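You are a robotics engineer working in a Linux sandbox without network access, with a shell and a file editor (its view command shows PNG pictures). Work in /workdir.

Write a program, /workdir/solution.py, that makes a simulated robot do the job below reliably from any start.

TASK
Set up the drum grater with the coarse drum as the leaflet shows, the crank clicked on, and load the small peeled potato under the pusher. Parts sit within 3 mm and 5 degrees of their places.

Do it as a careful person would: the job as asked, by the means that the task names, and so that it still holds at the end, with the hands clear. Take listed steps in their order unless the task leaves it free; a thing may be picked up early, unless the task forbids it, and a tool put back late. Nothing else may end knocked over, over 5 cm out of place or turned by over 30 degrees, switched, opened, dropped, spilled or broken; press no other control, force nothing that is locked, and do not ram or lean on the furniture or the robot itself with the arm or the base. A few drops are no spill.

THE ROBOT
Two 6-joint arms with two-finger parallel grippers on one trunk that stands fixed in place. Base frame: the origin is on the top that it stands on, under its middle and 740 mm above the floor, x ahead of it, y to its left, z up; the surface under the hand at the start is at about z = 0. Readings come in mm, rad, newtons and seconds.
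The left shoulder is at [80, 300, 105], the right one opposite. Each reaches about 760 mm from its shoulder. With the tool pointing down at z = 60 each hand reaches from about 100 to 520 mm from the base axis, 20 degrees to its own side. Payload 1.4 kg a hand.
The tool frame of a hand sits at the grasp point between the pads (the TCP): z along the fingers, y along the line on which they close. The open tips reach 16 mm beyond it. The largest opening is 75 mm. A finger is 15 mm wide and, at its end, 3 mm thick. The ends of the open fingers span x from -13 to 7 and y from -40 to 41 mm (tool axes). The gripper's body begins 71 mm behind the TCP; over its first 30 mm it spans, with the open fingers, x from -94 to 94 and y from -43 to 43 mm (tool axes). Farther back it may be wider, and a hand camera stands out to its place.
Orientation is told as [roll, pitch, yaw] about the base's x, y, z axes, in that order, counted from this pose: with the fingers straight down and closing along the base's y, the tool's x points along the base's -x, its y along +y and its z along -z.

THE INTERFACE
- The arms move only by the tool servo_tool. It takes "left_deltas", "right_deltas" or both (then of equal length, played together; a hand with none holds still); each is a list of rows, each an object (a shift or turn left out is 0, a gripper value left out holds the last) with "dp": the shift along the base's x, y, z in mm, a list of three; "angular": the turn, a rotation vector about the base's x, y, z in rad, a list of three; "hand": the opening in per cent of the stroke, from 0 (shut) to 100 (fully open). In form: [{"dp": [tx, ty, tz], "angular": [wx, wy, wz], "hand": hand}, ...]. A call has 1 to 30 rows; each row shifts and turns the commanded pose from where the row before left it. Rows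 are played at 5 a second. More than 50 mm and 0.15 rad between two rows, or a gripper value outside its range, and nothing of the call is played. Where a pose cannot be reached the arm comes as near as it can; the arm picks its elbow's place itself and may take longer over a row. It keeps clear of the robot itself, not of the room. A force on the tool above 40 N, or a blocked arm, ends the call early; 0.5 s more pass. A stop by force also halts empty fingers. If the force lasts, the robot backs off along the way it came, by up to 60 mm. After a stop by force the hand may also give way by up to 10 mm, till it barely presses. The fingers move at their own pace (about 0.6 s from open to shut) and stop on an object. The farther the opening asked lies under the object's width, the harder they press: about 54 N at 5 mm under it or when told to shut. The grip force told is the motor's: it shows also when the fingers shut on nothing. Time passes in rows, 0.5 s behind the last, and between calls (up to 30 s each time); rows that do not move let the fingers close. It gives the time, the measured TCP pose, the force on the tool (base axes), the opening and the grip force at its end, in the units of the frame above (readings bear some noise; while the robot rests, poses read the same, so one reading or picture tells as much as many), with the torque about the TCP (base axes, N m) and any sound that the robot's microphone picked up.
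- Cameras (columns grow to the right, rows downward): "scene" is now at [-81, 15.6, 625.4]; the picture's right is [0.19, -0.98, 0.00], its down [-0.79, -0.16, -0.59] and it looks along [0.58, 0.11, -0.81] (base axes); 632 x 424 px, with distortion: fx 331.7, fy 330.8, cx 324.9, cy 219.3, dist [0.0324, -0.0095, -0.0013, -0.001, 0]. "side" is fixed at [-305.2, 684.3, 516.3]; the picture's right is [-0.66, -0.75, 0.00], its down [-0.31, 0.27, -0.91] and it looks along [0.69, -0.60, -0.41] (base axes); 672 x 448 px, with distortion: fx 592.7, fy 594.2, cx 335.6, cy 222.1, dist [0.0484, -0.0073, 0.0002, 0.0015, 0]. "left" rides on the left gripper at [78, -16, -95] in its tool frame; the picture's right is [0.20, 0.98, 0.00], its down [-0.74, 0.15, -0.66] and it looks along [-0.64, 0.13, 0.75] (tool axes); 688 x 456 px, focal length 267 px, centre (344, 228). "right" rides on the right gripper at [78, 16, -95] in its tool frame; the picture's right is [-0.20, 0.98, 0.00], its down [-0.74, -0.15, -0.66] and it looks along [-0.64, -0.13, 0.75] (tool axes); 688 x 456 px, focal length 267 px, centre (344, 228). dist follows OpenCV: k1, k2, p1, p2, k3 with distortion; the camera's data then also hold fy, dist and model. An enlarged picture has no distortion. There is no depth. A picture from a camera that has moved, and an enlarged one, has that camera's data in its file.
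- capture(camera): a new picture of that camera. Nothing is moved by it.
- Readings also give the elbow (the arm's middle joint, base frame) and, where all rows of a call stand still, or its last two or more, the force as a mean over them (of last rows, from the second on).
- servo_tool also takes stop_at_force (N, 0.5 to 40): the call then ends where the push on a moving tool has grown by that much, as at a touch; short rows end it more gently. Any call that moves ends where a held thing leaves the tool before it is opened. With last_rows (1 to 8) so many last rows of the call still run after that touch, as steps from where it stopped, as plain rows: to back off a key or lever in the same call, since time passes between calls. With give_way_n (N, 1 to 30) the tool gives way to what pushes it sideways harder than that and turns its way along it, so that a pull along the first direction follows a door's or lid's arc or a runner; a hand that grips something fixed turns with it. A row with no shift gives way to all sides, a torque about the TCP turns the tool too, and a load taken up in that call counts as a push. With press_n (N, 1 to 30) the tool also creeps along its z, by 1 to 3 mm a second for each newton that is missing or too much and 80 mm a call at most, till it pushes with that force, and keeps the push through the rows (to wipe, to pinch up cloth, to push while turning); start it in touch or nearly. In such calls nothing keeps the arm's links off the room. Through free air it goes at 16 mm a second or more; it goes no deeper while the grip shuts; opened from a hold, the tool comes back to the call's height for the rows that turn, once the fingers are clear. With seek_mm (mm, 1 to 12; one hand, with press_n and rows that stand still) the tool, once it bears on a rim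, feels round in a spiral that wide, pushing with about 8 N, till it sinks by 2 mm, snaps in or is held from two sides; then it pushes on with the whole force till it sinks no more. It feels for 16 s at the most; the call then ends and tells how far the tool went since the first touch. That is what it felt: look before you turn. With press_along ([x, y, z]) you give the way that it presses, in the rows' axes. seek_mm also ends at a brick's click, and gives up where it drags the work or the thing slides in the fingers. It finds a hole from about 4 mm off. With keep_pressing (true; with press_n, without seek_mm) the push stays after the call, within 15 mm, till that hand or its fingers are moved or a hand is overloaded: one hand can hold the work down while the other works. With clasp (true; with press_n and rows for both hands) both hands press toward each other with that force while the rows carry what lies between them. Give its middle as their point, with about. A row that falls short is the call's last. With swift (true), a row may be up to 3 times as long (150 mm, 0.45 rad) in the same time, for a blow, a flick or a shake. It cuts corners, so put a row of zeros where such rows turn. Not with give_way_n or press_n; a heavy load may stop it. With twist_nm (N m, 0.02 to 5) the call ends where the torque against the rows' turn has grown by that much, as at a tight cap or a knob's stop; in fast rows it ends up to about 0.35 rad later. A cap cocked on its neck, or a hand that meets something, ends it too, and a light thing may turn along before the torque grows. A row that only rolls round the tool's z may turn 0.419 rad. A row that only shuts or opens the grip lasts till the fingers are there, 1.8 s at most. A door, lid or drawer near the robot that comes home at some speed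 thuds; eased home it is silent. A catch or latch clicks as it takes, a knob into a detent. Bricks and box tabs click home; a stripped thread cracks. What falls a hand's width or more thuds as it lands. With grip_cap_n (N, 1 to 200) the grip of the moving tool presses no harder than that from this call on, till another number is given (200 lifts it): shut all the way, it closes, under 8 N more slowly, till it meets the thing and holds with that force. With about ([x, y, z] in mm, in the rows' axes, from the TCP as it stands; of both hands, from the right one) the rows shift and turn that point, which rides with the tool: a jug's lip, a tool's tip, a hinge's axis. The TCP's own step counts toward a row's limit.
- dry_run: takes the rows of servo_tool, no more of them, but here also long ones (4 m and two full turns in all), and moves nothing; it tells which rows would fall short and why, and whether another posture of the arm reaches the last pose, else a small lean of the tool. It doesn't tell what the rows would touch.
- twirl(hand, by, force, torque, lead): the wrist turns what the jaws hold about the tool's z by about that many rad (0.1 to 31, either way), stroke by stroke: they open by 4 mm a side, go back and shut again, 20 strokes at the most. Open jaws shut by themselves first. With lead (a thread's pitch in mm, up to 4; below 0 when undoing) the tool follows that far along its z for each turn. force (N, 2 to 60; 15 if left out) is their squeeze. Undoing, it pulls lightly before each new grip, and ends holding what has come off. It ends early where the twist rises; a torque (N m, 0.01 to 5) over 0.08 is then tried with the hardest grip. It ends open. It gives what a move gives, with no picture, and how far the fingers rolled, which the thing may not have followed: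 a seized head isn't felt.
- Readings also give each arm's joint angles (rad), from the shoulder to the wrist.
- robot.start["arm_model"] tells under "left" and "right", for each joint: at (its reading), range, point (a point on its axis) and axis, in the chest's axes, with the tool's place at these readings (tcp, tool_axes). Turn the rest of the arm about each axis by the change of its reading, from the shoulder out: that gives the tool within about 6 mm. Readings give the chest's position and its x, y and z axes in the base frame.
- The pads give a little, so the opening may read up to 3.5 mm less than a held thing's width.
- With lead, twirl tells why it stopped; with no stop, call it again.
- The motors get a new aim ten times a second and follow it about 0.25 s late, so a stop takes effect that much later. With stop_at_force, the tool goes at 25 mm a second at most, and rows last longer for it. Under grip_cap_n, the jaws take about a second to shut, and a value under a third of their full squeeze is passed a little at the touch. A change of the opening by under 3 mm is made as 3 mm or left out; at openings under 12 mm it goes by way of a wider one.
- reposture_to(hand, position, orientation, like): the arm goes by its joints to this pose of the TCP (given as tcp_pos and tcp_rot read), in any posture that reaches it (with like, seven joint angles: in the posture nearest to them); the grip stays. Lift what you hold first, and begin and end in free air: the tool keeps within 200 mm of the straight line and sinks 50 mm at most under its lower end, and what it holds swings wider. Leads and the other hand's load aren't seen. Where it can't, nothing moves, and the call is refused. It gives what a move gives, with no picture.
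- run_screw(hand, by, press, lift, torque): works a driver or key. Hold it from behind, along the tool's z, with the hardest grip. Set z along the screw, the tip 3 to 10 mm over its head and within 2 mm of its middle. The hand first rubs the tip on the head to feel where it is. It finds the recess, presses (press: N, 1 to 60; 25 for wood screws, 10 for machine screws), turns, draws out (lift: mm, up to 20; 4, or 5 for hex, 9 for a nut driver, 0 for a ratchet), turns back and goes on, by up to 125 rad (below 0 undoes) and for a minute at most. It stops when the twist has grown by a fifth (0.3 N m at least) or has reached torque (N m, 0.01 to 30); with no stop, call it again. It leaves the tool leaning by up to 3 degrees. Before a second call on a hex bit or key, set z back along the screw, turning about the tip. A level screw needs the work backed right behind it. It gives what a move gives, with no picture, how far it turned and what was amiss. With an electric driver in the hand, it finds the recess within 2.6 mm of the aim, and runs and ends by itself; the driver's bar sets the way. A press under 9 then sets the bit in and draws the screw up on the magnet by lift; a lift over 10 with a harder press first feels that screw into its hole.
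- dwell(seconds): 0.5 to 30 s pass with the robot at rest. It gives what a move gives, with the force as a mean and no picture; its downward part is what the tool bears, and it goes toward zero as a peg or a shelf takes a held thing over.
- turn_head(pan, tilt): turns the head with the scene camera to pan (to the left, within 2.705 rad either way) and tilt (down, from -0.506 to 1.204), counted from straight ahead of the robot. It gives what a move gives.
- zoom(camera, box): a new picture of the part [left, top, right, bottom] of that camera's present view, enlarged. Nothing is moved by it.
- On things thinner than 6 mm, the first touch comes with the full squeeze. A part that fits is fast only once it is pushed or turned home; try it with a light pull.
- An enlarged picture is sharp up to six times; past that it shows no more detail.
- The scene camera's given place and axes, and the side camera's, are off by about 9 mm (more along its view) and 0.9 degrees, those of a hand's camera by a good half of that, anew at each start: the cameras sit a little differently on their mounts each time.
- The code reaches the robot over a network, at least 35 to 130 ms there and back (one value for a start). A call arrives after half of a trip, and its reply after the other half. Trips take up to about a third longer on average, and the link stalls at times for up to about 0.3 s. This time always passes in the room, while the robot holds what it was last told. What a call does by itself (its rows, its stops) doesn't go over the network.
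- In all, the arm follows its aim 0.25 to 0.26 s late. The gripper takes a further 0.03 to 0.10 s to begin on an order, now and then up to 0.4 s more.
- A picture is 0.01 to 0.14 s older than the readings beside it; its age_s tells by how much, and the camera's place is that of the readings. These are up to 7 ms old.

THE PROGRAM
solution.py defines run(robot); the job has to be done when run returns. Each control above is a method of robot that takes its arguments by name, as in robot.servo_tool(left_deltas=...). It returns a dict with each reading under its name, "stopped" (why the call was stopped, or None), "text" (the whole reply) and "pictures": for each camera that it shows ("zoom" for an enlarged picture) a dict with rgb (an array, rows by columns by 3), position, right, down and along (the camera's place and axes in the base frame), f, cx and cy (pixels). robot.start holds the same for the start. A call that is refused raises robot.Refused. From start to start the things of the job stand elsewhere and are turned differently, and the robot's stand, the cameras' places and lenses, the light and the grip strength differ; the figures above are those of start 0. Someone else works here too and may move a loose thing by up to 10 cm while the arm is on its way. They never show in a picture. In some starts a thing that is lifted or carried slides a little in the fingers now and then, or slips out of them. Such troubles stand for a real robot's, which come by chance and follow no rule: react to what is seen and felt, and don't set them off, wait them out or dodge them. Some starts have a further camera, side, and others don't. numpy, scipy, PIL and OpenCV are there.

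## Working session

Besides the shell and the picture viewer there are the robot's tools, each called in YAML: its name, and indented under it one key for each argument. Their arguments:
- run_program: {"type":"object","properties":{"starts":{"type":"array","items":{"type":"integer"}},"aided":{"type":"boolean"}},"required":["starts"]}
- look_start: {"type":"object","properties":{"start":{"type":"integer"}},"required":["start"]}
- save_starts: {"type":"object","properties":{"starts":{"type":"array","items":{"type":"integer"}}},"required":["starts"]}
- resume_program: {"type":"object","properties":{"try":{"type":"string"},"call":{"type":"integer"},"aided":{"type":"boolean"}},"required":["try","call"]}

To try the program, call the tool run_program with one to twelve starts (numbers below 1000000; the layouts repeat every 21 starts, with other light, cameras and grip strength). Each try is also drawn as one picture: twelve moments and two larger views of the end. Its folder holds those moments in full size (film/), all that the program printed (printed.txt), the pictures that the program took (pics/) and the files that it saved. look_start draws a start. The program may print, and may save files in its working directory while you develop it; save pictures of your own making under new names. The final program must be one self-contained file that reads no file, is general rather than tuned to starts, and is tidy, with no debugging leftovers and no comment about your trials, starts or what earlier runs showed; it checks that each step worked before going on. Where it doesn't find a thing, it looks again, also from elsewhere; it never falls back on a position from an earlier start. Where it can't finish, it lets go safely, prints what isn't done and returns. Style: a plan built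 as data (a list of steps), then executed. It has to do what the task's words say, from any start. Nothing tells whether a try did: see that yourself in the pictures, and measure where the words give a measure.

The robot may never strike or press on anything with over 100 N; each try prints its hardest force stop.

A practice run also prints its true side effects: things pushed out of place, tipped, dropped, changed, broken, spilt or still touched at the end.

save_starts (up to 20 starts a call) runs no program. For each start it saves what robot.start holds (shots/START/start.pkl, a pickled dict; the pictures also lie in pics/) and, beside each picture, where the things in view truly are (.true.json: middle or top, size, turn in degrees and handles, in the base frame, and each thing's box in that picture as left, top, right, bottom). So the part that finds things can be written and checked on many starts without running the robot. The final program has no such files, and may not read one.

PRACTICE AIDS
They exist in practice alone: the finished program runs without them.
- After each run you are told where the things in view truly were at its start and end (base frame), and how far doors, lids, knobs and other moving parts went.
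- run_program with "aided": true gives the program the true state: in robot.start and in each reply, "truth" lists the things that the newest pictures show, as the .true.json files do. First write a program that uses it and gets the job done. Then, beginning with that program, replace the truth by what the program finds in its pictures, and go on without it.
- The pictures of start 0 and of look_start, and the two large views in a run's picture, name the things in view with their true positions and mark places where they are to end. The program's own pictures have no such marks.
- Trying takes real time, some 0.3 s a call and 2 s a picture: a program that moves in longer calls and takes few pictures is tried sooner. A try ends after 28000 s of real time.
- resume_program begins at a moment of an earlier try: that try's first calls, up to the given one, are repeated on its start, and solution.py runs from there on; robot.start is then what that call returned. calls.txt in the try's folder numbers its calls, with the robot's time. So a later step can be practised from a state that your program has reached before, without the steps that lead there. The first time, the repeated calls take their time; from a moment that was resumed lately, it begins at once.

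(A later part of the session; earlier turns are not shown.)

```bash
cd /workdir; cat src/a_geom.py src/b_shape.py src/c_parts.py
```

```text
import collections
import functools
import itertools
import math
import re

import cv2
import numpy as np
from scipy.spatial.distance import cdist
from scipy.spatial.transform import Rotation

# ----------------------------------------------------------------------------
# Poses: 4 x 4 matrices, millimetres and radians
# ----------------------------------------------------------------------------

X, Y, Z = np.eye(3)
DEG = math.pi / 180


def unit(v):
    v = np.asarray(v, float)
    return v / np.maximum(np.linalg.norm(v, axis=-1, keepdims=True), 1e-12)


def rot(vector):
    return cv2.Rodrigues(np.asarray(vector, float))[0]


def rotvec(R):
    return Rotation.from_matrix(R).as_rotvec()


def pose(p=(0, 0, 0), R=np.eye(3)):
    T = np.eye(4)
    T[:3, :3], T[:3, 3] = R, p
    return T


def turn(vector, about=(0, 0, 0)):
    R = rot(vector)
    return pose(about - R @ np.asarray(about, float), R)


def frame(p, z, y):
    """The pose at p whose z axis is z and whose y axis lies nearest to y."""
    z = unit(z)
    x = unit(np.cross(y, z))
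    return pose(p, np.column_stack([x, np.cross(z, x), z]))


def inv(T):
    out = np.zeros_like(T)
    out[..., :3, :3] = np.swapaxes(T[..., :3, :3], -1, -2)
    out[..., :3, 3] = -np.einsum('...ji,...j->...i', T[..., :3, :3], T[..., :3, 3])
    out[..., 3, 3] = 1
    return out


def apply(T, points):
    return np.asarray(points, float) @ np.swapaxes(T[..., :3, :3], -1, -2) + (
        T[:3, 3] if T.ndim == 2 else T[..., None, :3, 3])


def shifted(T, d):
    return pose(d) @ T


def nudged(T, step):
    """T shifted by step[:3] and turned by step[3:] about its own origin."""
    return pose(T[:3, 3] + step[:3], rot(step[3:]) @ T[:3, :3])


def step_to(A, B):
    return np.concatenate([B[:3, 3] - A[:3, 3], rotvec(B[:3, :3] @ A[:3, :3].T)])


def gap(A, B):
    step = step_to(A, B)
    return np.linalg.norm(step[:3]), np.linalg.norm(step[3:])


def wrap(angle):
    return (angle + math.pi) % (2 * math.pi) - math.pi


def yaw_of(T):
    return math.atan2(T[1, 0], T[0, 0])


# ----------------------------------------------------------------------------
# Arm kinematics
# ----------------------------------------------------------------------------

SIDE = {'left': 1.0, 'right': -1.0}
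OTHER = {'left': 'right', 'right': 'left'}
TOOL_DOWN = np.diag([-1.0, 1.0, -1.0])
UPPER_ARM, FOREARM, FOREARM_BEND, WRIST = 264.0, 252.24, 0.24017, 74.04
TOOL_AHEAD, TOOL_ASIDE = 166.3, 44.0
Q_LOW = np.array([-2.5, -1.536, 0.035, -1.536, -1.536, -2.059])
Q_HIGH = np.array([2.5, 2.059, 3.054, 1.536, 1.536, 2.059])


def column(side):
    return np.array([60.0, 300 * SIDE[side], 105.0])


def chain(side, q):
    """Points (shoulder, elbow, wrist, wrist end), joint axes and tool pose."""
    q = np.asarray(q, float)
    angle = [q[..., i, None] for i in range(6)]
    out = np.cos(angle[0]) * X + np.sin(angle[0]) * Y
    across = np.cos(angle[0]) * Y - np.sin(angle[0]) * X

    def leaning(a):
        return np.sin(a) * out + np.cos(a) * Z

    pitch = angle[1] + angle[2] + angle[3]
    shoulder = column(side) + 20 * out
    elbow = shoulder + UPPER_ARM * leaning(angle[1])
    wrist = elbow + FOREARM * leaning(angle[1] + angle[2] - FOREARM_BEND)
    end = wrist + WRIST * leaning(pitch)
    z = np.cos(angle[4]) * leaning(pitch) + np.sin(angle[4]) * across
    x0 = leaning(pitch + math.pi / 2)
    x = np.cos(angle[5]) * x0 + np.sin(angle[5]) * np.cross(z, x0)
    T = np.zeros(q.shape[:-1] + (4, 4))
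    T[..., :3, :] = np.stack([x, np.cross(z, x), z, end + TOOL_AHEAD * z + TOOL_ASIDE * x], -1)
    T[..., 3, 3] = 1
    return (shoulder, elbow, wrist, end), (Z + 0 * z, across, across, across, -x0, z), T


def forward(side, q):
    return chain(side, q)[2]


def jacobian(side, q):
    (shoulder, elbow, wrist, end), axes, T = chain(side, q)
    pivots = (column(side), shoulder, elbow, wrist, end, end)
    return np.array([np.concatenate([np.cross(a, T[:3, 3] - p), a]) for a, p in zip(axes, pivots)]).T


def inverse(side, T):
    """Joint angles for tool poses, and how far inside their ranges they lie."""
    x, z = T[..., :3, 0], T[..., :3, 2]
    end = T[..., :3, 3] - TOOL_AHEAD * z - TOOL_ASIDE * x - column(side)
    q1 = np.arctan2(end[..., 1], end[..., 0])
    c, s = np.cos(q1), np.sin(q1)
    pitch = np.arctan2(z[..., 0] * c + z[..., 1] * s, z[..., 2])
    q5 = np.arcsin(np.clip(z[..., 1] * c - z[..., 0] * s, -1, 1))
    r = np.hypot(end[..., 0], end[..., 1]) - 20 - WRIST * np.sin(pitch)
    h = end[..., 2] - WRIST * np.cos(pitch)
    cos_elbow = (r * r + h * h - UPPER_ARM ** 2 - FOREARM ** 2) / (2 * UPPER_ARM * FOREARM)
    bend = np.arccos(np.clip(cos_elbow, -1, 1))
    q2 = np.arctan2(r, h) - np.arctan2(FOREARM * np.sin(bend), UPPER_ARM + FOREARM * np.cos(bend))
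    q3 = bend + FOREARM_BEND
    x0 = np.stack([np.cos(pitch) * c, np.cos(pitch) * s, -np.sin(pitch)], -1)
    q6 = np.arctan2((x * np.cross(z, x0)).sum(-1), (x * x0).sum(-1))
    q = np.stack([q1, q2, q3, wrap(pitch - q2 - q3), q5, q6], -1)
    room = np.minimum(q - Q_LOW, Q_HIGH - q).min(-1)
    return q, np.minimum(np.minimum(room, bend - 0.3), 1.4 - np.abs(q5))


def read_pose(reply, side):
    R = Rotation.from_euler('xyz', reply[side + '_tcp_rot']).as_matrix() @ TOOL_DOWN
    return pose(reply[side + '_tcp_pos'], R)
# ----------------------------------------------------------------------------
# Shapes: unions of convex solids, with the lines that show in a picture
# ----------------------------------------------------------------------------

COLOURS = ('green', 'red', 'cream', 'steel', 'yellow', 'black', 'wood', 'potato')


class Solid:
    """A convex body lofted through rings of corners that run anticlockwise."""

    def __init__(self, colour, rings, lines=True, shown=slice(None)):
        rings = np.asarray(rings, float)
        after = np.roll(rings, -1, 1)
        axis = unit(np.cross(rings[0], after[0]).sum(0))
        walls = unit(np.cross(after[1:] - rings[:-1], rings[1:] - after[:-1]))
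        caps = np.broadcast_to(axis, rings[:1].shape)
        faces = np.concatenate([-caps, walls, caps])
        normals = np.concatenate([walls.reshape(-1, 3), [-axis, axis]])
        self.colour = COLOURS.index(colour)
        self.corners = rings.reshape(-1, 3)
        self.planes = normals, (self.corners @ normals.T).max(0)
        self.centre = (self.corners.min(0) + self.corners.max(0)) / 2
        self.half = self.corners.max(0) - self.centre
        self.radius = np.linalg.norm(self.corners - self.centre, axis=1).max()
        self.wires = np.concatenate([np.stack(ends, -2).reshape(-1, 2, 3)
                                     for ends in ((rings, after), (rings[:-1], rings[1:]))])
        around = np.stack([rings, after, faces[:-1], faces[1:]], -2)[shown].reshape(-1, 4, 3)
        along = np.stack([rings[:-1], rings[1:], np.roll(walls, 1, 1), walls], -2).reshape(-1, 4, 3)
        self.edges = np.concatenate([around, along])[:None if lines else 0]

    def mark(self, ring, normal):
        """Adds the outline of an opening in the face with this normal."""
        normal = np.broadcast_to(normal, ring.shape)
        self.edges = np.concatenate([self.edges, np.stack([ring, np.roll(ring, -1, 0), normal, normal], 1)])
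        return self

    def height_over(self, points):
        """How far points lie outside at the least; below zero inside."""
        return (points @ self.planes[0].T - self.planes[1]).max(-1)

    def blocks(self, eye, rays):
        """Which of the stretches from eye to eye + rays pass through the body."""
        normals, offsets = self.planes
        slope = rays @ normals.T
        with np.errstate(divide='ignore', invalid='ignore'):
            t = (offsets - 0.2 - normals @ eye) / slope
        enter = np.where(slope < 0, t, 0).max(1)
        return enter < np.where(slope >= 0, t, 1).min(1)


def circle(centre, radius, axis=Z, corners=40):
    a = np.arange(corners) * 2 * math.pi / corners
    u = np.roll(np.abs(axis), 1)
    return centre + radius * (np.outer(np.cos(a), u) + np.outer(np.sin(a), np.cross(axis, u)))


def oblong(centre, length, width, radius=0.0):
    """A level rectangle, with round corners if radius is given."""
    points = []
    for k, (i, j) in enumerate([(1, 1), (-1, 1), (-1, -1), (1, -1)]):
        for a in (k + np.linspace(0, 1, 6 if radius else 1)) * math.pi / 2:
            points.append([i * (length / 2 - radius) + radius * math.cos(a),
                           j * (width / 2 - radius) + radius * math.sin(a), 0])
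    return np.array(points) + centre


def lathe(colour, profile, axis=Z, origin=(0, 0, 0), corners=40, lines=True):
    """A round body from (place along the axis, radius) pairs."""
    return Solid(colour, [circle(origin + h * axis, r, axis, corners) for h, r in profile], lines)


def block(colour, x, y, z, radius=0.0, lines=True):
    """A box from its spans along x, y and z."""
    middle = np.array([sum(x) / 2, sum(y) / 2, 0])
    return Solid(colour, [oblong(middle + h * Z, x[1] - x[0], y[1] - y[0], radius) for h in z], lines)


class Shape:
    """A rigid thing made of solids."""

    def __init__(self, *solids):
        self.solids = solids
        self.corners = np.concatenate([s.corners for s in solids])
        self.centre = (self.corners.min(0) + self.corners.max(0)) / 2
        self.half = self.corners.max(0) - self.centre
        self.radius = np.linalg.norm(self.corners - self.centre, axis=1).max()
        self.edges = np.concatenate([s.edges for s in solids])
        self.colours = np.concatenate([np.full(len(s.edges), s.colour) for s in solids])
        bend = (self.edges[:, 2] * self.edges[:, 3]).sum(1)
        self.crisp = (bend < math.cos(28 * DEG)) | (self.edges[:, 2] == self.edges[:, 3]).all(1)

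    def lines(self, eye, count):
        """Evenly spread points on the lines that face the eye.

        Gives their edges, their places along these, and whether they are on an outline.
        """
        a, b, n1, n2 = self.edges.transpose(1, 0, 2)
        sight = unit(eye - a)
        f1, f2 = (n1 * sight).sum(1), (n2 * sight).sum(1)
        outline = (f1 > 0) != (f2 > 0)
        shown = np.flatnonzero(outline | self.crisp & (np.minimum(f1, f2) > 0.05))
        length = np.linalg.norm(np.cross(b[shown] - a[shown], sight[shown]), axis=1) + 1e-9
        ends = np.cumsum(length)
        at = (np.arange(count) + 0.5) / count * ends[-1]
        k = np.searchsorted(ends, at)
        return shown[k], 1 - (ends[k] - at) / length[k], outline[shown[k]]

    def on_edges(self, edge, t):
        return self.edges[edge, 0] + t[:, None] * (self.edges[edge, 1] - self.edges[edge, 0])

    def hides(self, eye, points):
        rays = points - eye
        length = np.linalg.norm(rays, axis=1)
        hidden = np.zeros(len(points), bool)
        for solid in self.solids:
            to = solid.centre - eye
            ahead = rays @ to / length
            near = np.flatnonzero(~hidden & (to @ to - ahead ** 2 < solid.radius ** 2)
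                                  & (ahead - solid.radius < length))
            if len(near) and (to @ to > (solid.radius + 12) ** 2 or solid.height_over(eye) > 12):
                hidden[near] = solid.blocks(eye, rays[near])
        return hidden

    def height_over(self, points, reach=40.0):
        """The clearance of points from the shape, told truly only up to reach."""
        out = np.full(len(points), reach)
        near = np.flatnonzero((np.abs(points - self.centre) < self.half + reach).all(1))
        for solid in self.solids if len(near) else ():
            close = near[(np.abs(points[near] - solid.centre) < solid.half + reach).all(1)]
            out[close] = np.minimum(out[close], solid.height_over(points[close]))
        return out

    @functools.lru_cache(maxsize=200)
    def skin(self, spacing):
        """Points spread over the shape's corners and edges."""
        a, b = np.concatenate([s.wires for s in self.solids]).transpose(1, 0, 2)
        points = np.concatenate([np.linspace(p, q, int(np.linalg.norm(q - p) / spacing * 2) + 2) for p, q in zip(a, b)])
        chosen, distance = [], np.linalg.norm(points - self.centre, axis=1) + spacing
        while distance.max() > 0.6 * spacing:
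            chosen.append(points[distance.argmax()])
            distance = np.minimum(distance, np.linalg.norm(points - chosen[-1], axis=1))
        return np.array(chosen)


class Bowl(Shape):
    """A round shape that is open at the top, so that a finger can reach in."""

    def __init__(self, colour, profile):
        super().__init__(lathe(colour, profile))
        corners = np.array([(0, 0), *profile], float)
        self.wall = np.concatenate([np.linspace(a, b, 16) for a, b in zip(corners, corners[1:])])

    def height_over(self, points, reach=40.0):
        out = np.full(len(points), reach)
        near = (np.abs(points - self.centre) < self.half + reach).all(1)
        flat = np.column_stack([points[near, 2], np.hypot(points[near, 0], points[near, 1])])
        out[near] = np.minimum(cdist(flat, self.wall).min(1) - 1, reach)
        return out


class Balls:
    """A rough shape made of spheres."""

    def __init__(self, centres, radii):
        self.centres, self.radii = centres, radii

    def hides(self, eye, points):
        rays, to = points - eye, self.centres - eye
        t = np.clip(rays @ to.T / (rays ** 2).sum(1)[:, None], 0, 1)
        return (np.linalg.norm(t[..., None] * rays[:, None] - to, axis=-1) < self.radii).any(1)

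    def height_over(self, points, reach=40.0):
        return np.minimum((cdist(points, self.centres) - self.radii).min(1), reach)


class Frame:
    """A pose that is counted from a parent frame, or from the robot's base."""

    def __init__(self, name, T=np.eye(4), shape=None, parent=None):
        self.name, self.local, self.shape, self.parent = name, T, shape, parent
        self.slack = np.zeros((6, 6))

    @property
    def T(self):
        return self.local if self.parent is None else self.parent.T @ self.local

    @property
    def centre(self):
        return apply(self.T, self.shape.centre)

    def lineage(self):
        return [self] + (self.parent.lineage() if self.parent else [])

    def attach(self, parent, T=None):
        """Hangs the frame on another parent, staying where it is or going to T."""
        T = self.T if T is None else T
        self.parent, self.local = parent, T if parent is None else inv(parent.T) @ T


def hidden_by(things, eye, points):
    hidden = np.zeros(len(points), bool)
    for thing in things:
        back = inv(thing.T)
        open_ = np.flatnonzero(~hidden)
        hidden[open_] = thing.shape.hides(apply(back, eye), apply(back, points[open_]))
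    return hidden
# ----------------------------------------------------------------------------
# The things of the job, and the robot's own body
# ----------------------------------------------------------------------------

def at(x=0.0, y=0.0, z=0.0):
    return np.array([x, y, z], float)


def drum_shape(colour):
    return Shape(lathe(colour, [(0, 29.5), (8.1, 29.5)], X).mark(circle(at(), 23.8, X), -X),
                 lathe('steel', [(8.1, 26.3), (74, 26.3)], X),
                 lathe(colour, [(74, 26.8), (80.2, 26.8), (83.7, 23.8)], X),
                 lathe(colour, [(83.7, 5.8), (104, 5.8), (107, 4)], X, corners=24))


def with_pin_holes(solid, x, y, z):
    for sign in (1, -1):
        solid.mark(circle(at(x, sign * y, z), 4.1, Y, 16), sign * Y)
    return solid


def hopper():
    solid = block('cream', (-29, 29), (-27, 27), (62, 156)).mark(oblong(at(z=156), 52, 48), Z)
    for sign in (1, -1):
        solid.mark(np.array([at(29 * sign, y, z) for y, z in ((24, 62), (24, 156), (-24, 156), (-24, 62))]), sign * X)
    return solid


def plate_shape():
    plate = block('black', (-35.7, 34), (-99.4, 99.4), (0, 0.7), 8.8)
    for x, y in itertools.product((-20.8, 19.2), (-96.2, -49.8, 49.8, 96.2)):
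        plate.mark(circle(at(x, y, 0.7), 3, Z, 12), Z)
    return Shape(plate, lathe('black', [(0, 42), (64, 42)], corners=12, lines=False))


def leaflet_shape():
    """A card that leans back on a stand, its foot on the y axis."""
    up, out = at(0.451, 0, 0.893), at(-0.893, 0, 0.451)

    def outline(low, high, right, left):
        return np.array([low * up + left * Y, low * up + right * Y, high * up + right * Y, high * up + left * Y])

    card = Solid('cream', [outline(2, 305, -210, 210) - out, outline(2, 305, -210, 210)])
    for panel in ((11, 275, -201, 201), (100, 188, -201, 0), (100, 188, 0, 201)):
        card.mark(outline(*panel), out)
    return Shape(card, Solid('cream', [oblong(at(100), 190, 416), oblong(at(154, 0, 266), 30, 416)], False))


SHAPES = {
    'base': Shape(
        block('green', (-95, 95), (-58, 58), (0, 13.8), 24.6),
        lathe('green', [(13.8, 41.1), (17.6, 41.1)], origin=at(-36)),
        block('green', (20.3, 69.7), (-23.7, 23.7), (13.8, 80), 4),
        with_pin_holes(Solid('green', [oblong(at(45, 0, z), 36 - c, 34 - c)
                                       for z, c in ((80, 0), (99.8, 0), (104, 5.8))]), 45, 17, 92)),
    'housing': Shape(
        with_pin_holes(block('cream', (-25, 25), (-24, 24), (0, 33.1)), 0, 24, 12.1),
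        lathe('cream', [(-42.2, 31.7), (40.1, 31.7)], X, at(z=62))
        .mark(circle(at(-42.2, 0, 62), 27.6, X), -X).mark(circle(at(40.1, 0, 62), 6.6, X, 16), X),
        hopper()),
    'pin': Shape(
        lathe('red', [(0, 9), (17.4, 9)], X, corners=24),
        lathe('steel', [(17.4, 3.55), (72.3, 3.55), (74, 2)], X, corners=24)),
    'drum': drum_shape('red'),
    'fine drum': drum_shape('yellow'),
    'crank': Shape(
        lathe('green', [(0, 11), (23.8, 11)], X, corners=24).mark(circle(at(), 7.85, X, 24), -X),
        block('green', (18.1, 24), (-7.2, 7.2), (-57.3, -5)),
        lathe('red', [(24.5, 8), (28.2, 10.9), (54.4, 10.9), (56, 9)], X, at(z=-52), 24)),
    'pusher': Shape(
        block('green', (-24.6, 24.6), (-22.7, 22.7), (0, 47), 3),
        block('green', (-29, 29), (-27, 27), (47, 50.4), 5),
        lathe('green', [(50.4, 8.8), (60.6, 8.8)], corners=24),
        lathe('green', [(60.6, 8.8), (64.5, 14.8), (74, 14.8)], corners=24)),
    'bowl': Bowl('steel', [(0, 36), (10, 41.9), (21, 46.2), (47, 49.8)]),
    'potato': Shape(lathe('potato', [(-23 * math.cos(a), 21 * math.sin(a)) for a in np.linspace(0.2, 2.94, 11)],
                          X, corners=20)),
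    'board': Shape(block('wood', (-125, 125), (-115, 115), (0, 10), 10)),
    'leaflet': leaflet_shape(),
    'plate': plate_shape(),
}

# The wooden cradles on which parts are laid out, in the level frame under the part's near end.
CRADLES = {'pin': Shape(block('wood', (21, 61), (-13.5, 13.5), (10, 26))),
           'drum': Shape(block('wood', (24, 72), (-31, 31), (10, 27)))}

# What a thing rests on: its own directions that can point up, the usual ones first.
RESTS = {
    'board': [[Z]], 'leaflet': [[Z]], 'base': [[Z]],
    'housing': [[Z], [X, Y, -Y], [-X, -Z]],
    'drum': [[Z], [X]], 'fine drum': [[Z]],
    'pusher': [[Z], [X, Y, -Z]],
    'bowl': [[Z]],
    'crank': [[Y, -Y]],
    'pin': [[at(0.34, 0, 0.94), at(-0.1, 0, 1)], [X]],
    'potato': [[Z]],
}
ROUGHNESS = {'potato': 1.0, 'leaflet': 0.7}    # mm, where a shape is known less well than usual
ROUND = {'bowl': Z, 'drum': X, 'fine drum': X, 'pin': X, 'potato': X}

WEIGHTS = {'base': 0.0, 'bowl': 0.6, 'housing': 1.5, 'pin': 0.2, 'drum': 0.9, 'crank': 0.3, 'potato': 0.45, 'pusher': 0.6}


def resting(shape, up, spot, yaw):
    """The pose of a shape that stands with this direction up and its middle over a spot."""
    R = rot(yaw * Z) @ frame((0, 0, 0), up, Y if abs(up[1]) < 0.5 else X)[:3, :3].T
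    return pose(spot - R @ shape.centre * [1, 1, 0] - (shape.corners @ R[2]).min() * Z, R)


# Sections through a finger: z, back and front along x, inner and outer face beyond the gap.
FINGER = ((-61, -62, 7.3, 4, 25), (-50, -63, 7.3, 3.2, 22.5), (-29.5, -43.3, 7.2, 1.9, 14.2),
          (-13.5, -28.7, 7.1, 0.9, 7.5), (-3.5, -19.8, 7.1, 0.3, 5.6), (8.5, -8.6, 7, 0, 3.6),
          (13.7, -3.5, 6.9, 0, 2.6))


def span(a, b):
    return min(a, b), max(a, b)


def camera_mount(side):
    m = -SIDE[side]
    return frame((77.5, 16 * m, -95.5), (-0.643, -0.133 * m, 0.7543), (-0.7385, -0.1532 * m, -0.6566))


@functools.lru_cache(maxsize=400)
def finger_solids(opening):
    solids = []
    for sign in (1, -1):
        rings = []
        for z, back, front, inner, outer in FINGER:
            low, high = span(sign * (opening / 2 + inner), sign * (opening / 2 + outer))
            rings.append([(front, high, z), (back, high, z), (back, low, z), (front, low, z)])
        solids += [Solid('black', rings[k:k + 2], k > 1, slice(1, 2 if k == 5 else 0)) for k in range(6)]
    return solids


@functools.lru_cache(maxsize=400)
def hand_shape(side, opening):
    m, half = -SIDE[side], opening / 2
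    boxes = [((-50, 12), span(m * (-half - 24), m * (33 - half)), (-76, -60)),
             ((-90, -35), span(m * (half + 24), m * (half - 33)), (-76, -58)),
             ((-94, 6), (-45, 45), (-92, -71)),
             ((-94, -70), (-16, 16), (-122, -92)),
             ((79, 104), span(m * 2, m * 34), (-124, -96)),
             ((-15, 79), span(m * 2, m * 20), (-130, -112))]
    return Shape(*finger_solids(opening), *(block('black', *box, lines=False) for box in boxes),
                 lathe('black', [(-175, 31), (-92, 31)], origin=at(-TOOL_ASIDE), corners=8, lines=False))


@functools.lru_cache(maxsize=400)
def hand_skin(side, opening):
    """Points on the fingers, and on the rest of the hand."""
    solids = hand_shape(side, opening).solids
    return Shape(*solids[:12]).skin(13), Shape(*solids[12:]).skin(30)


@functools.lru_cache(maxsize=400)
def finger_skin(opening):
    """Close points on the front halves of the fingers."""
    solids = finger_solids(opening)
    return Shape(*solids[2:6], *solids[8:]).skin(5)


LINK_RADII = np.array([52, 40, 38, 42, 56, 46, 36, 36, 38, 48, 46, 42, 40.0])


def link_centres(side, q):
    (shoulder, elbow, wrist, end), axes, _ = chain(side, q)
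    ahead = unit(wrist - elbow)
    bracket = elbow + 60 * (math.cos(FOREARM_BEND) * np.cross(ahead, axes[1]) - math.sin(FOREARM_BEND) * ahead)
    upper = [shoulder + t * (elbow - shoulder) for t in (0, 0.27, 0.5, 0.73, 1)]
    fore = [bracket + t * (wrist - bracket) for t in (0.1, 0.35, 0.55, 0.77, 1)]
    return np.stack(upper + fore + [end, end + 50 * axes[4], end + 85 * axes[4]], -2)


TRUNK = Frame('trunk', shape=Balls(np.array([at(-80 * t, 0, 30 + 600 * t) for t in np.linspace(0, 1, 16)]),
                                   np.array([70, 65] + [45] * 12 + [65, 75.0])))
```

```bash
cd /workdir; cat src/d_view.py src/e_fit.py src/f_space.py
```

```text
# ----------------------------------------------------------------------------
# Pictures, and fitting shapes to them
# ----------------------------------------------------------------------------

DIRECTIONS = 8


def ramp(value, low, high):
    return np.clip((value - low) / (high - low), 0, 1)


def camera_pose(picture):
    return frame(picture['position'], picture['along'], picture['down'])


def sample(image, points):
    points = points.astype(np.float32).reshape(len(points), -1, 2)
    return cv2.remap(image, points, None, cv2.INTER_LINEAR)


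class View:
    """A picture without distortion, tied to the frame of its camera."""

    def __init__(self, camera, picture, white=None):
        rgb = np.asarray(picture['rgb'])
        self.camera, self.f = camera, float(picture['f'])
        self.middle = np.array([picture['cx'], picture['cy']], float) - 0.5
        self.size = np.array(rgb.shape[1::-1])
        if 'dist' in picture:
            K = np.array([[self.f, 0, self.middle[0]], [0, self.f, self.middle[1]], [0, 0, 1]])
            lens = K * [[1, 1, 1], [1, picture['fy'] / self.f, 1], [1, 1, 1]]
            maps = cv2.initUndistortRectifyMap(lens, np.asarray(picture['dist'], float), None, K,
                                               tuple(self.size), cv2.CV_32FC1)
            rgb = cv2.remap(rgb, *maps, cv2.INTER_CUBIC, borderMode=cv2.BORDER_REPLICATE)
        self.rgb = rgb
        smooth = cv2.GaussianBlur(rgb.astype(np.float32), (0, 0), 0.7)
        self.white = self.find_white(smooth) if white is None else white
        level = 110 * np.log(smooth + 60)
        self.slopes = [cv2.Scharr(level, cv2.CV_32F, *d, scale=1 / 32) for d in ((1, 0), (0, 1))]
        self.colours = self.classify(smooth / self.white)
        self.maps = {}

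    @staticmethod
    def find_white(rgb):
        """The colour cast, from the pale surfaces in the picture."""
        flat = rgb[::4, ::4].reshape(-1, 3)
        top, low = flat.max(1), flat.min(1)
        pale = flat[(low > 0.7 * top) & (top > 90) & (top < 248)]
        cast = np.median(pale / pale.mean(1, keepdims=True), 0) if len(pale) > 200 else np.ones(3)
        return cast.astype(np.float32)

    @staticmethod
    def classify(rgb):
        """For each of COLOURS, how well each pixel matches it, from 0 to 1."""
        r, g, b = cv2.split(rgb + 6)
        top = np.maximum(np.maximum(r, g), b)
        tint = 1 - np.minimum(np.minimum(r, g), b) / top
        green = ramp(g / r, 1.06, 1.2) * ramp(g / b, 0.98, 1.08)
        red = ramp(r / g, 1.45, 1.9) * ramp(b / g, 0.66, 0.8)
        cream = ramp(tint, 0.36, 0.24) * ramp(top, 45, 75) * (1 - green)
        yellow = ramp(b / g, 0.5, 0.38) * ramp(g / r, 0.66, 0.74)
        black = ramp(top, 125, 90) * ramp(tint, 0.36, 0.24) * (1 - green)
        wood = ramp(r / g, 1.15, 1.25) * ramp(b / g, 0.88, 0.78) * (1 - yellow)
        potato = ramp(b / g, 0.86, 0.76) * ramp(g / r, 0.82, 0.88) * ramp(g / r, 1.12, 1.04) * (1 - yellow)
        return [green, red, cream, 1 - np.maximum(green, red), yellow, black, wood, potato]

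    def pixels(self, local):
        return self.middle + self.f * local[..., :2] / np.maximum(local[..., 2:], 1.0)

    def project(self, points):
        return self.pixels(apply(inv(self.camera.T), points))

    def inside(self, pixels, border=3):
        return ((pixels >= border) & (pixels < self.size - 1 - border)).all(-1)

    def rays(self, pixels):
        local = np.concatenate([(pixels - self.middle) / self.f, np.ones(pixels.shape[:-1] + (1,))], -1)
        return local @ self.camera.T[:3, :3].T

    def on_level(self, pixels, z):
        """Where the rays through these pixels come down to the height z."""
        eye, rays = self.camera.T[:3, 3], self.rays(np.asarray(pixels, float))
        return eye + rays * (z - eye[2]) / np.minimum(rays[..., 2:], -1e-3)

    @staticmethod
    def sharpness(gx, gy, nx, ny):
        """The picture's slope across a line, less its slope along the line."""
        across = np.sqrt(((gx * nx + gy * ny) ** 2).sum(-1))
        return across, np.maximum(across - 1.5 * np.sqrt(((gy * nx - gx * ny) ** 2).sum(-1)), 0)

    def search_maps(self, shrink):
        """Maps of edges by direction, then of colours, at a smaller size."""
        if shrink not in self.maps:
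            size = tuple(-(-self.size // shrink))
            maps = []
            for a in np.arange(DIRECTIONS) * math.pi / DIRECTIONS:
                edge = self.sharpness(*self.slopes, math.cos(a), math.sin(a))[1]
                edge = cv2.dilate(edge * edge / (edge * edge + 9), np.ones((shrink | 1,) * 2, np.uint8))
                edge = cv2.resize(edge, size, interpolation=cv2.INTER_AREA)
                maps.append(cv2.GaussianBlur(edge, (0, 0), 0.7) - 0.5 * cv2.GaussianBlur(edge, (0, 0), 4))
            self.maps[shrink] = maps + [cv2.resize(c, size, interpolation=cv2.INTER_AREA) for c in self.colours]
        return self.maps[shrink]


class Trace:
    """The points on a thing's lines that a view should show."""

    def __init__(self, view, thing, others=(), count=400, border=3):
        shape, T = thing.shape, thing.T
        eye = view.camera.T[:3, 3]
        own_eye = apply(inv(T), eye)
        edge, t, outline = shape.lines(own_eye, count)
        own = shape.on_edges(edge, t)
        to_camera = inv(view.camera.T) @ T
        local = apply(to_camera, own)
        keep = np.flatnonzero((local[:, 2] > 15) & view.inside(view.pixels(local), border))
        keep = keep[~shape.hides(own_eye, own[keep])]
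        self.unhidden = len(keep)
        keep = keep[~hidden_by([o for o in others if o is not thing], eye, apply(T, own[keep]))]
        self.view, self.thing, self.share = view, thing, len(keep) / count
        self.edge, self.t, self.outline, self.own = edge[keep], t[keep], outline[keep], own[keep]
        self.colour = shape.colours[self.edge]
        a, b, n1, n2 = shape.edges[self.edge].transpose(1, 0, 2)
        local = local[keep]
        self.pixels = view.pixels(local)
        along = unit(view.pixels(local + 0.1 * unit(b - a) @ to_camera[:3, :3].T) - self.pixels)
        outward = view.pixels(local + 0.1 * (n1 + n2) @ to_camera[:3, :3].T) - self.pixels
        normal = along[:, ::-1] * [1, -1]
        self.normal = normal * np.where((normal * outward).sum(1) < 0, -1, 1)[:, None]
        self.scale = view.f / local[:, 2]

    def __len__(self):
        return len(self.edge)

    def now(self):
        return self.view.project(apply(self.thing.T, self.own))

    def colour_at(self, pixels):
        out = np.zeros(pixels.shape[:-1], np.float32)
        for c in np.unique(self.colour):
            mine = self.colour == c
            out[mine] = sample(self.view.colours[c], pixels[mine]).reshape(out[mine].shape)
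        return out

    def find_edges(self, reach, most=4):
        """Looks along the normals for edges: their offsets, and how good they are."""
        steps = np.arange(-reach - 1, reach + 2)
        line = self.pixels[:, None] + steps[:, None] * self.normal[:, None]
        aside = self.normal[:, None, ::-1] * [1.5, -1.5]
        gx, gy = (sum(sample(s, line + k * aside) for k in (-1, 0, 1)) / 3 for s in self.view.slopes)
        slope, clean = self.view.sharpness(gx, gy, self.normal[:, :1, None], self.normal[:, 1:, None])
        inner = self.colour_at(line - 2.2 * self.normal[:, None])
        outer = self.colour_at(line + 2.2 * self.normal[:, None])
        match = np.where(self.outline[:, None], inner, np.maximum(inner, outer))
        good = clean ** 2 / (clean ** 2 + 4) * (0.25 + 0.75 * match)
        before, here, after = slope[:, :-2], slope[:, 1:-1], slope[:, 2:]
        good = np.where((here > before) & (here >= after), good[:, 1:-1], 0)
        place = steps[1:-1] + 0.5 * (after - before) / np.maximum(2 * here - before - after, 1e-6)
        best = np.argsort(-good, 1)[:, :most]
        self.good = np.take_along_axis(good, best, 1)
        self.offsets = np.where(self.good > 0, np.take_along_axis(place, best, 1), 1e3)

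    def weigh(self, moved, spread):
        """For points moved along their normals: how far off their edges lie, and how surely."""
        miss = self.offsets - moved[..., None]
        w = self.good * np.exp(-0.5 * (miss / spread) ** 2)
        total = w.sum(-1)
        return (w * miss).sum(-1) / (total + 1e-9), total / (total + 0.15)
def slack(mm, degrees):
    """How far a pose may be off: standard deviations along and about three axes."""
    return np.diag(np.concatenate([np.broadcast_to(mm, 3), np.broadcast_to(degrees, 3) * DEG]))


def level_slack(mm, degrees):
    return slack((mm, mm, 0), (0, 0, degrees))


def match_template(maps, layers, pixels, weights, low, span):
    """Sums the maps under a set of points for every shift from low to low + span."""
    total = np.zeros(span[::-1], np.float32)
    height, width = maps[0].shape
    for layer, (x, y), weight in zip(layers, (np.rint(pixels).astype(int) + low).tolist(), weights):
        x0, y0, x1, y1 = max(x, 0), max(y, 0), min(x + span[0], width), min(y + span[1], height)
        if x0 < x1 and y0 < y1:
            total[y0 - y:y1 - y, x0 - x:x1 - x] += weight * maps[layer][y0:y1, x0:x1]
    return total


def template(trace, shrink):
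    """Points to match for a trace: (index in the trace, layer, offset in pixels, weight)."""
    index = np.arange(len(trace))
    direction = np.arctan2(trace.normal[:, 1], trace.normal[:, 0]) / math.pi * DIRECTIONS
    tinted = index[trace.outline & (trace.colour != COLOURS.index('steel'))][::2]
    return (np.concatenate([index, tinted]),
            np.concatenate([np.rint(direction).astype(int) % DIRECTIONS, DIRECTIONS + trace.colour[tinted]]),
            np.concatenate([0 * trace.normal, -(1.5 + shrink) * trace.normal[tinted]]),
            np.concatenate([np.full(len(index), 1 / len(index)), np.full(len(tinted), 0.4 / max(len(tinted), 1))]))


class Fit:
    """Moves frames, each within its slack, till the things' lines lie on the pictures' edges."""

    def __init__(self, slacks, scenery):
        self.scenery, self.free, count = scenery, {}, 0
        for f, S in slacks.items():
            S = S[:, np.abs(S).sum(0) > 0]
            self.free[f] = f.local, S, slice(count, count + S.shape[1])
            count += S.shape[1]
        self.u, self.information = np.zeros(count), np.eye(count)
        self.pairs, self.support = [], {}

    def set(self, u):
        self.u = u
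        for f, (start, S, part) in self.free.items():
            f.local = nudged(start, S @ u[part])

    def motion(self, points, thing, observer):
        """How points on a thing move against an observer, by the unknowns."""
        out = np.zeros((len(points), 3, len(self.u)))
        for sign, lineage in ((1, thing.lineage()), (-1, observer.lineage())):
            for f in lineage:
                if f in self.free:
                    _, S, part = self.free[f]
                    R = f.parent.T[:3, :3] if f.parent else np.eye(3)
                    swing = np.cross((R @ S[3:]).T, (points - f.T[:3, 3])[:, None])
                    out[:, :, part] += sign * (R @ S[:3] + swing.transpose(0, 2, 1))
        return out

    def flow(self, trace):
        """How a trace's pixels move by the unknowns."""
        camera = trace.view.camera
        points = apply(trace.thing.T, trace.own)
        local = apply(inv(camera.T), points)
        moves = camera.T[:3, :3].T @ self.motion(points, trace.thing, camera)
        return trace.scale[:, None, None] * (moves[:, :2] - (local[:, :2] / local[:, 2:])[..., None] * moves[:, 2:])

    def doubt(self, thing, observer, own_points):
        """The standard deviation, in mm, of the worst known of these points of a thing."""
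        moves = self.motion(apply(thing.T, own_points), thing, observer)
        return math.sqrt(np.linalg.eigvalsh(moves @ np.linalg.inv(self.information) @ moves.transpose(0, 2, 1)).max())

    def scan(self, trace, most=3):
        """The best few coarse matches of a trace within what is still unknown."""
        root = np.linalg.cholesky(np.linalg.inv(self.information))
        flow = self.flow(trace) @ root
        drift = flow.mean(0)
        spread = drift @ drift.T + np.eye(2)
        to_shift = drift.T @ np.linalg.inv(spread)
        bend = ((flow - drift) @ (np.eye(len(self.u)) - to_shift @ drift)).reshape(-1, len(self.u))
        _, size, modes = np.linalg.svd(bend, full_matrices=False)
        size, modes = size[:4] / math.sqrt(len(trace)), modes[:4]
        window = np.minimum(3 * np.sqrt(np.diag(spread)), 260)
        if window.max() < 5 and size[0] < 1.5:
            return [self.u]
        shrink = int(np.clip(max(window.max() / 28, size[0] / 2.5), 1, max(1, np.ptp(trace.pixels, axis=0).max() / 36)))
        step = 1.3 * shrink / np.maximum(size, 1e-3)
        while np.prod(2 * np.floor(2.6 / step) + 1) > 140:
            step *= 1.15
        reach = np.ceil(window / shrink).astype(int)
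        shifts = shrink * np.stack(np.meshgrid(*(np.arange(-r, r + 1) for r in reach)), -1)
        far = np.einsum('...i,ij,...j', shifts, np.linalg.inv(spread), shifts)
        index, layers, offsets, weights = template(trace, shrink)
        found = []
        for amounts in itertools.product(*(np.arange(-(2.6 // s), 2.6 // s + 1) * s for s in step)):
            if np.linalg.norm(amounts) < 3:
                v = modes.T @ amounts
                pixels = ((trace.pixels + flow @ v)[index] + offsets + 0.5) / shrink - 0.5
                score = match_template(trace.view.search_maps(shrink), layers, pixels, weights, -reach, 2 * reach + 1)
                score = score - 0.008 * (far + v @ v)
                for _ in range(2):
                    at = np.unravel_index(score.argmax(), score.shape)
                    found.append((score[at], v + to_shift @ shifts[at]))
                    score = np.where(np.abs(shifts - shifts[at]).max(-1) < 3 * shrink, -1, score)
        chosen = []
        for _, v in sorted(found, key=lambda item: -item[0]):
            if all(np.sqrt(((flow @ (v - w)) ** 2).sum(1).mean()) > 2.5 * shrink for w in chosen):
                chosen.append(v)
                if len(chosen) == most:
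                    break
        return [self.u + root @ v for v in chosen]

    def polish(self, pairs, mean, information, spreads, count=300):
        """Settles on the nearest edges; gives the information after it and each pair's support.

        Each match has two more unknowns of its own: the thing may show a little swollen or scaled.
        """
        known, size = len(self.u), len(self.u) + 2 * len(pairs)
        prior, support = np.eye(size), dict.fromkeys(pairs, 0.0)
        prior[:known, :known] = information
        for spread in spreads:
            terms = []
            for k, (view, thing) in enumerate(pairs):
                trace = Trace(view, thing, self.scenery, count)
                if len(trace) >= 8:
                    trace.find_edges(int(2.5 * spread + 2))
                    rough = ROUGHNESS.get(thing.name, 0.1) * trace.scale
                    rows = np.zeros((len(trace), size))
                    rows[:, :known] = np.einsum('ni,nij->nj', trace.normal, self.flow(trace))
                    rows[:, known + 2 * k] = trace.outline * np.hypot(0.3, rough)
                    rows[:, known + 2 * k + 1] = 0.003 * (trace.normal * (trace.pixels - trace.pixels.mean(0))).sum(1)
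                    terms.append((trace, rows, rough, min(1, 40 / len(trace)) / (0.3 ** 2 + rough ** 2)))
            step, away = np.zeros(size), np.append(mean - self.u, np.zeros(size - known))
            for width in spread * np.array([1, 1, 1, 0.8, 0.8, 0.65, 0.65]):
                total, pull = prior.copy(), prior @ (away - step)
                for trace, rows, rough, worth in terms:
                    miss, sure = trace.weigh(rows @ step, np.maximum(width, rough)[:, None])
                    weighted = rows.T * (sure * worth / max(1, width))
                    total += weighted @ rows
                    pull += weighted @ miss
                step = step + np.linalg.solve(total, pull)
            self.set(self.u + step[:known])
            for trace, rows, rough, _ in terms:
                miss = (trace.offsets - (rows @ step)[:, None]) / np.maximum(0.9, 0.2 * trace.scale + rough)[:, None]
                support[trace.view, trace.thing] = float((trace.good * np.exp(-0.5 * miss ** 2)).max(1).mean())
        return np.linalg.inv(np.linalg.inv(total)[:known, :known]), support

    def lock(self, view, thing, needed=0.3):
        """Finds a thing in a view, and keeps the match if enough of its lines are there."""
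        trace = Trace(view, thing, self.scenery, 110)
        if len(trace) < 14:
            return False
        mean, results = self.u, []
        for start in self.scan(trace):
            self.set(start)
            information, support = self.polish([(view, thing)], mean, self.information, (4, 2, 1.2), 200)
            off = self.u - mean
            results.append((support[view, thing] - 0.004 * off @ self.information @ off, self.u, information))
        score, u, information = max(results, key=lambda result: result[0])
        self.support[view, thing] = score
        self.set(u if score >= needed else mean)
        if score >= needed:
            self.information = information
            self.pairs.append((view, thing))
        return score >= needed

    def finish(self):
        """Settles all matches together."""
        count = len(self.u)
        self.information, support = self.polish(self.pairs, np.zeros(count), np.eye(count), (1.6, 1.0), 500)
        self.support.update(support)


def match(frames, scenery, views, things, around):
    """Fits frames to views of things, and of those around them; in another order if the first leaves doubt."""
    shares = {}
    for view, thing in itertools.product(views, [*things, *around]):
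        trace = Trace(view, thing, scenery, 110)
        if len(trace) > 0.3 * trace.unhidden or trace.share > 0.2:
            shares[view, thing] = math.sqrt(trace.share) * (1 if thing in things else 0.3)
    best = None
    for order in itertools.permutations(sorted(views, key=lambda v: -sum(shares.get((v, t), 0) for t in things))):
        fit = Fit({f: f.slack for f in frames}, scenery)
        for pair in itertools.product(order, sorted([*things, *around], key=lambda t: -t.shape.radius)):
            if pair in shares:
                fit.lock(*pair, 0.33)
        fit.finish()
        worth = sum(fit.support[pair] * shares[pair] for pair in fit.pairs) - 0.003 * fit.u @ fit.u
        if best is None or worth > best[0]:
            best = worth, fit, fit.u
        is_clear = all(s > 0.6 for (_, thing), s in fit.support.items() if thing in things) and fit.u @ fit.u < 40
        fit.set(0 * fit.u)
        if is_clear:
            break
    best[1].set(best[2])
    return best[1]
# ----------------------------------------------------------------------------
# Keeping clear of things, and finding ways between them
# ----------------------------------------------------------------------------

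JOINT_REACH = np.array([450, 480, 400, 260, 200, 130.0])
FAR = 45.0


def clearance(points, obstacles, radii=0.0):
    """The least clearance of each set of points from the table and the obstacles."""
    flat = points.reshape(-1, 3)
    reach = FAR + np.max(radii)
    height = np.minimum(flat[:, 2], reach)
    for thing in obstacles:
        height = np.minimum(height, thing.shape.height_over(apply(inv(thing.T), flat), reach))
    return (height.reshape(points.shape[:-1]) - radii).min(-1)


def own_clearance(points, links):
    """The least clearance of each set of a hand's points from the arm's own shoulder and upper arm."""
    return (np.linalg.norm(points[:, :, None] - links[:, None, :5], axis=-1) - LINK_RADII[:5]).min((1, 2))


class Space:
    """The postures of one arm, with a given opening and load, among obstacles."""

    def __init__(self, side, opening, obstacles, load, shy):
        self.side, self.obstacles, self.shy = side, obstacles, shy
        self.points = np.concatenate([*hand_skin(side, round(opening)), load])
        self.random = np.random.default_rng(1)

    def clearance(self, q):
        points, links = apply(forward(self.side, q), self.points), link_centres(self.side, q)
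        others = [o for o in self.obstacles if o.name != self.side + ' plate']
        return np.minimum.reduce([clearance(points, self.obstacles), own_clearance(points[:, ::2], links) - self.shy - 5,
                                  clearance(links[:, 1:], others, LINK_RADII[1:]) + 5])

    def route(self, start, goal, margins=(38, 26, 16)):
        """Postures to pass through from start to goal, or None."""
        ends = np.array([start, goal])
        room = self.clearance(ends) - 2

        def length(a, b):
            return np.linalg.norm((b - a) * JOINT_REACH, axis=-1)

        def is_free(a, b):
            q = np.linspace(a, b, int(length(a, b) / 16) + 2)
            needed = np.minimum(margin, (room + 0.2 * length(ends, q[:, None])).min(1))
            return all((self.clearance(q[k::4]) >= needed[k::4]).all() for k in range(min(4, len(q))))

        def grow(tree, target, most):
            k = int(np.argmin(length(np.array([q for q, _ in tree]), target)))
            for share in (1, 0.5, 0.2):
                t = min(1, share * most / (length(tree[k][0], target) + 1e-9))
                q = tree[k][0] + t * (target - tree[k][0])
                if is_free(tree[k][0], q):
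                    tree.append((q, k))
                    return q
            return None

        def branch(tree):
            k, out = len(tree) - 1, []
            while k is not None:
                out.append(tree[k][0])
                k = tree[k][1]
            return out

        for margin in margins:
            if is_free(start, goal):
                return [goal]
            trees = [(start, None)], [(goal, None)]
            for n in range(160):
                target = start + self.random.uniform(-0.2, 1.2, 6) * (goal - start)
                target += self.random.normal((0, -0.25, -0.15, -0.1, 0, 0), (0.25, 0.35, 0.35, 0.4, 0.35, 0.4))
                target = np.clip(target, Q_LOW + (0.1, 0.6, 0.7, 0.1, 0.3, 0.1), Q_HIGH - (0.1, 0.3, 0.3, 0.1, 0.3, 0.1))
                new = grow(trees[n % 2], target, 260)
                met = None if new is None else grow(trees[1 - n % 2], new, 3000)
                if met is not None and np.allclose(met, new):
                    path = branch(trees[0])[::-1] + branch(trees[1])[1:]
                    return self.shorten(path, is_free)[1:]
        return None

    def shorten(self, path, is_free):
        for attempt in range(14):
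            k = 0
            while k + 2 < len(path) and attempt % 6 == 0:
                if is_free(path[k], path[k + 2]):
                    del path[k + 1]
                else:
                    k += 1
            if len(path) > 2:
                k = self.random.integers(1, len(path) - 1)
                q = path[k] + self.random.uniform(0, 0.7, 6) * ((path[k - 1] + path[k + 1]) / 2 - path[k])
                if is_free(path[k - 1], q) and is_free(q, path[k + 1]):
                    path[k] = q
        return path
```

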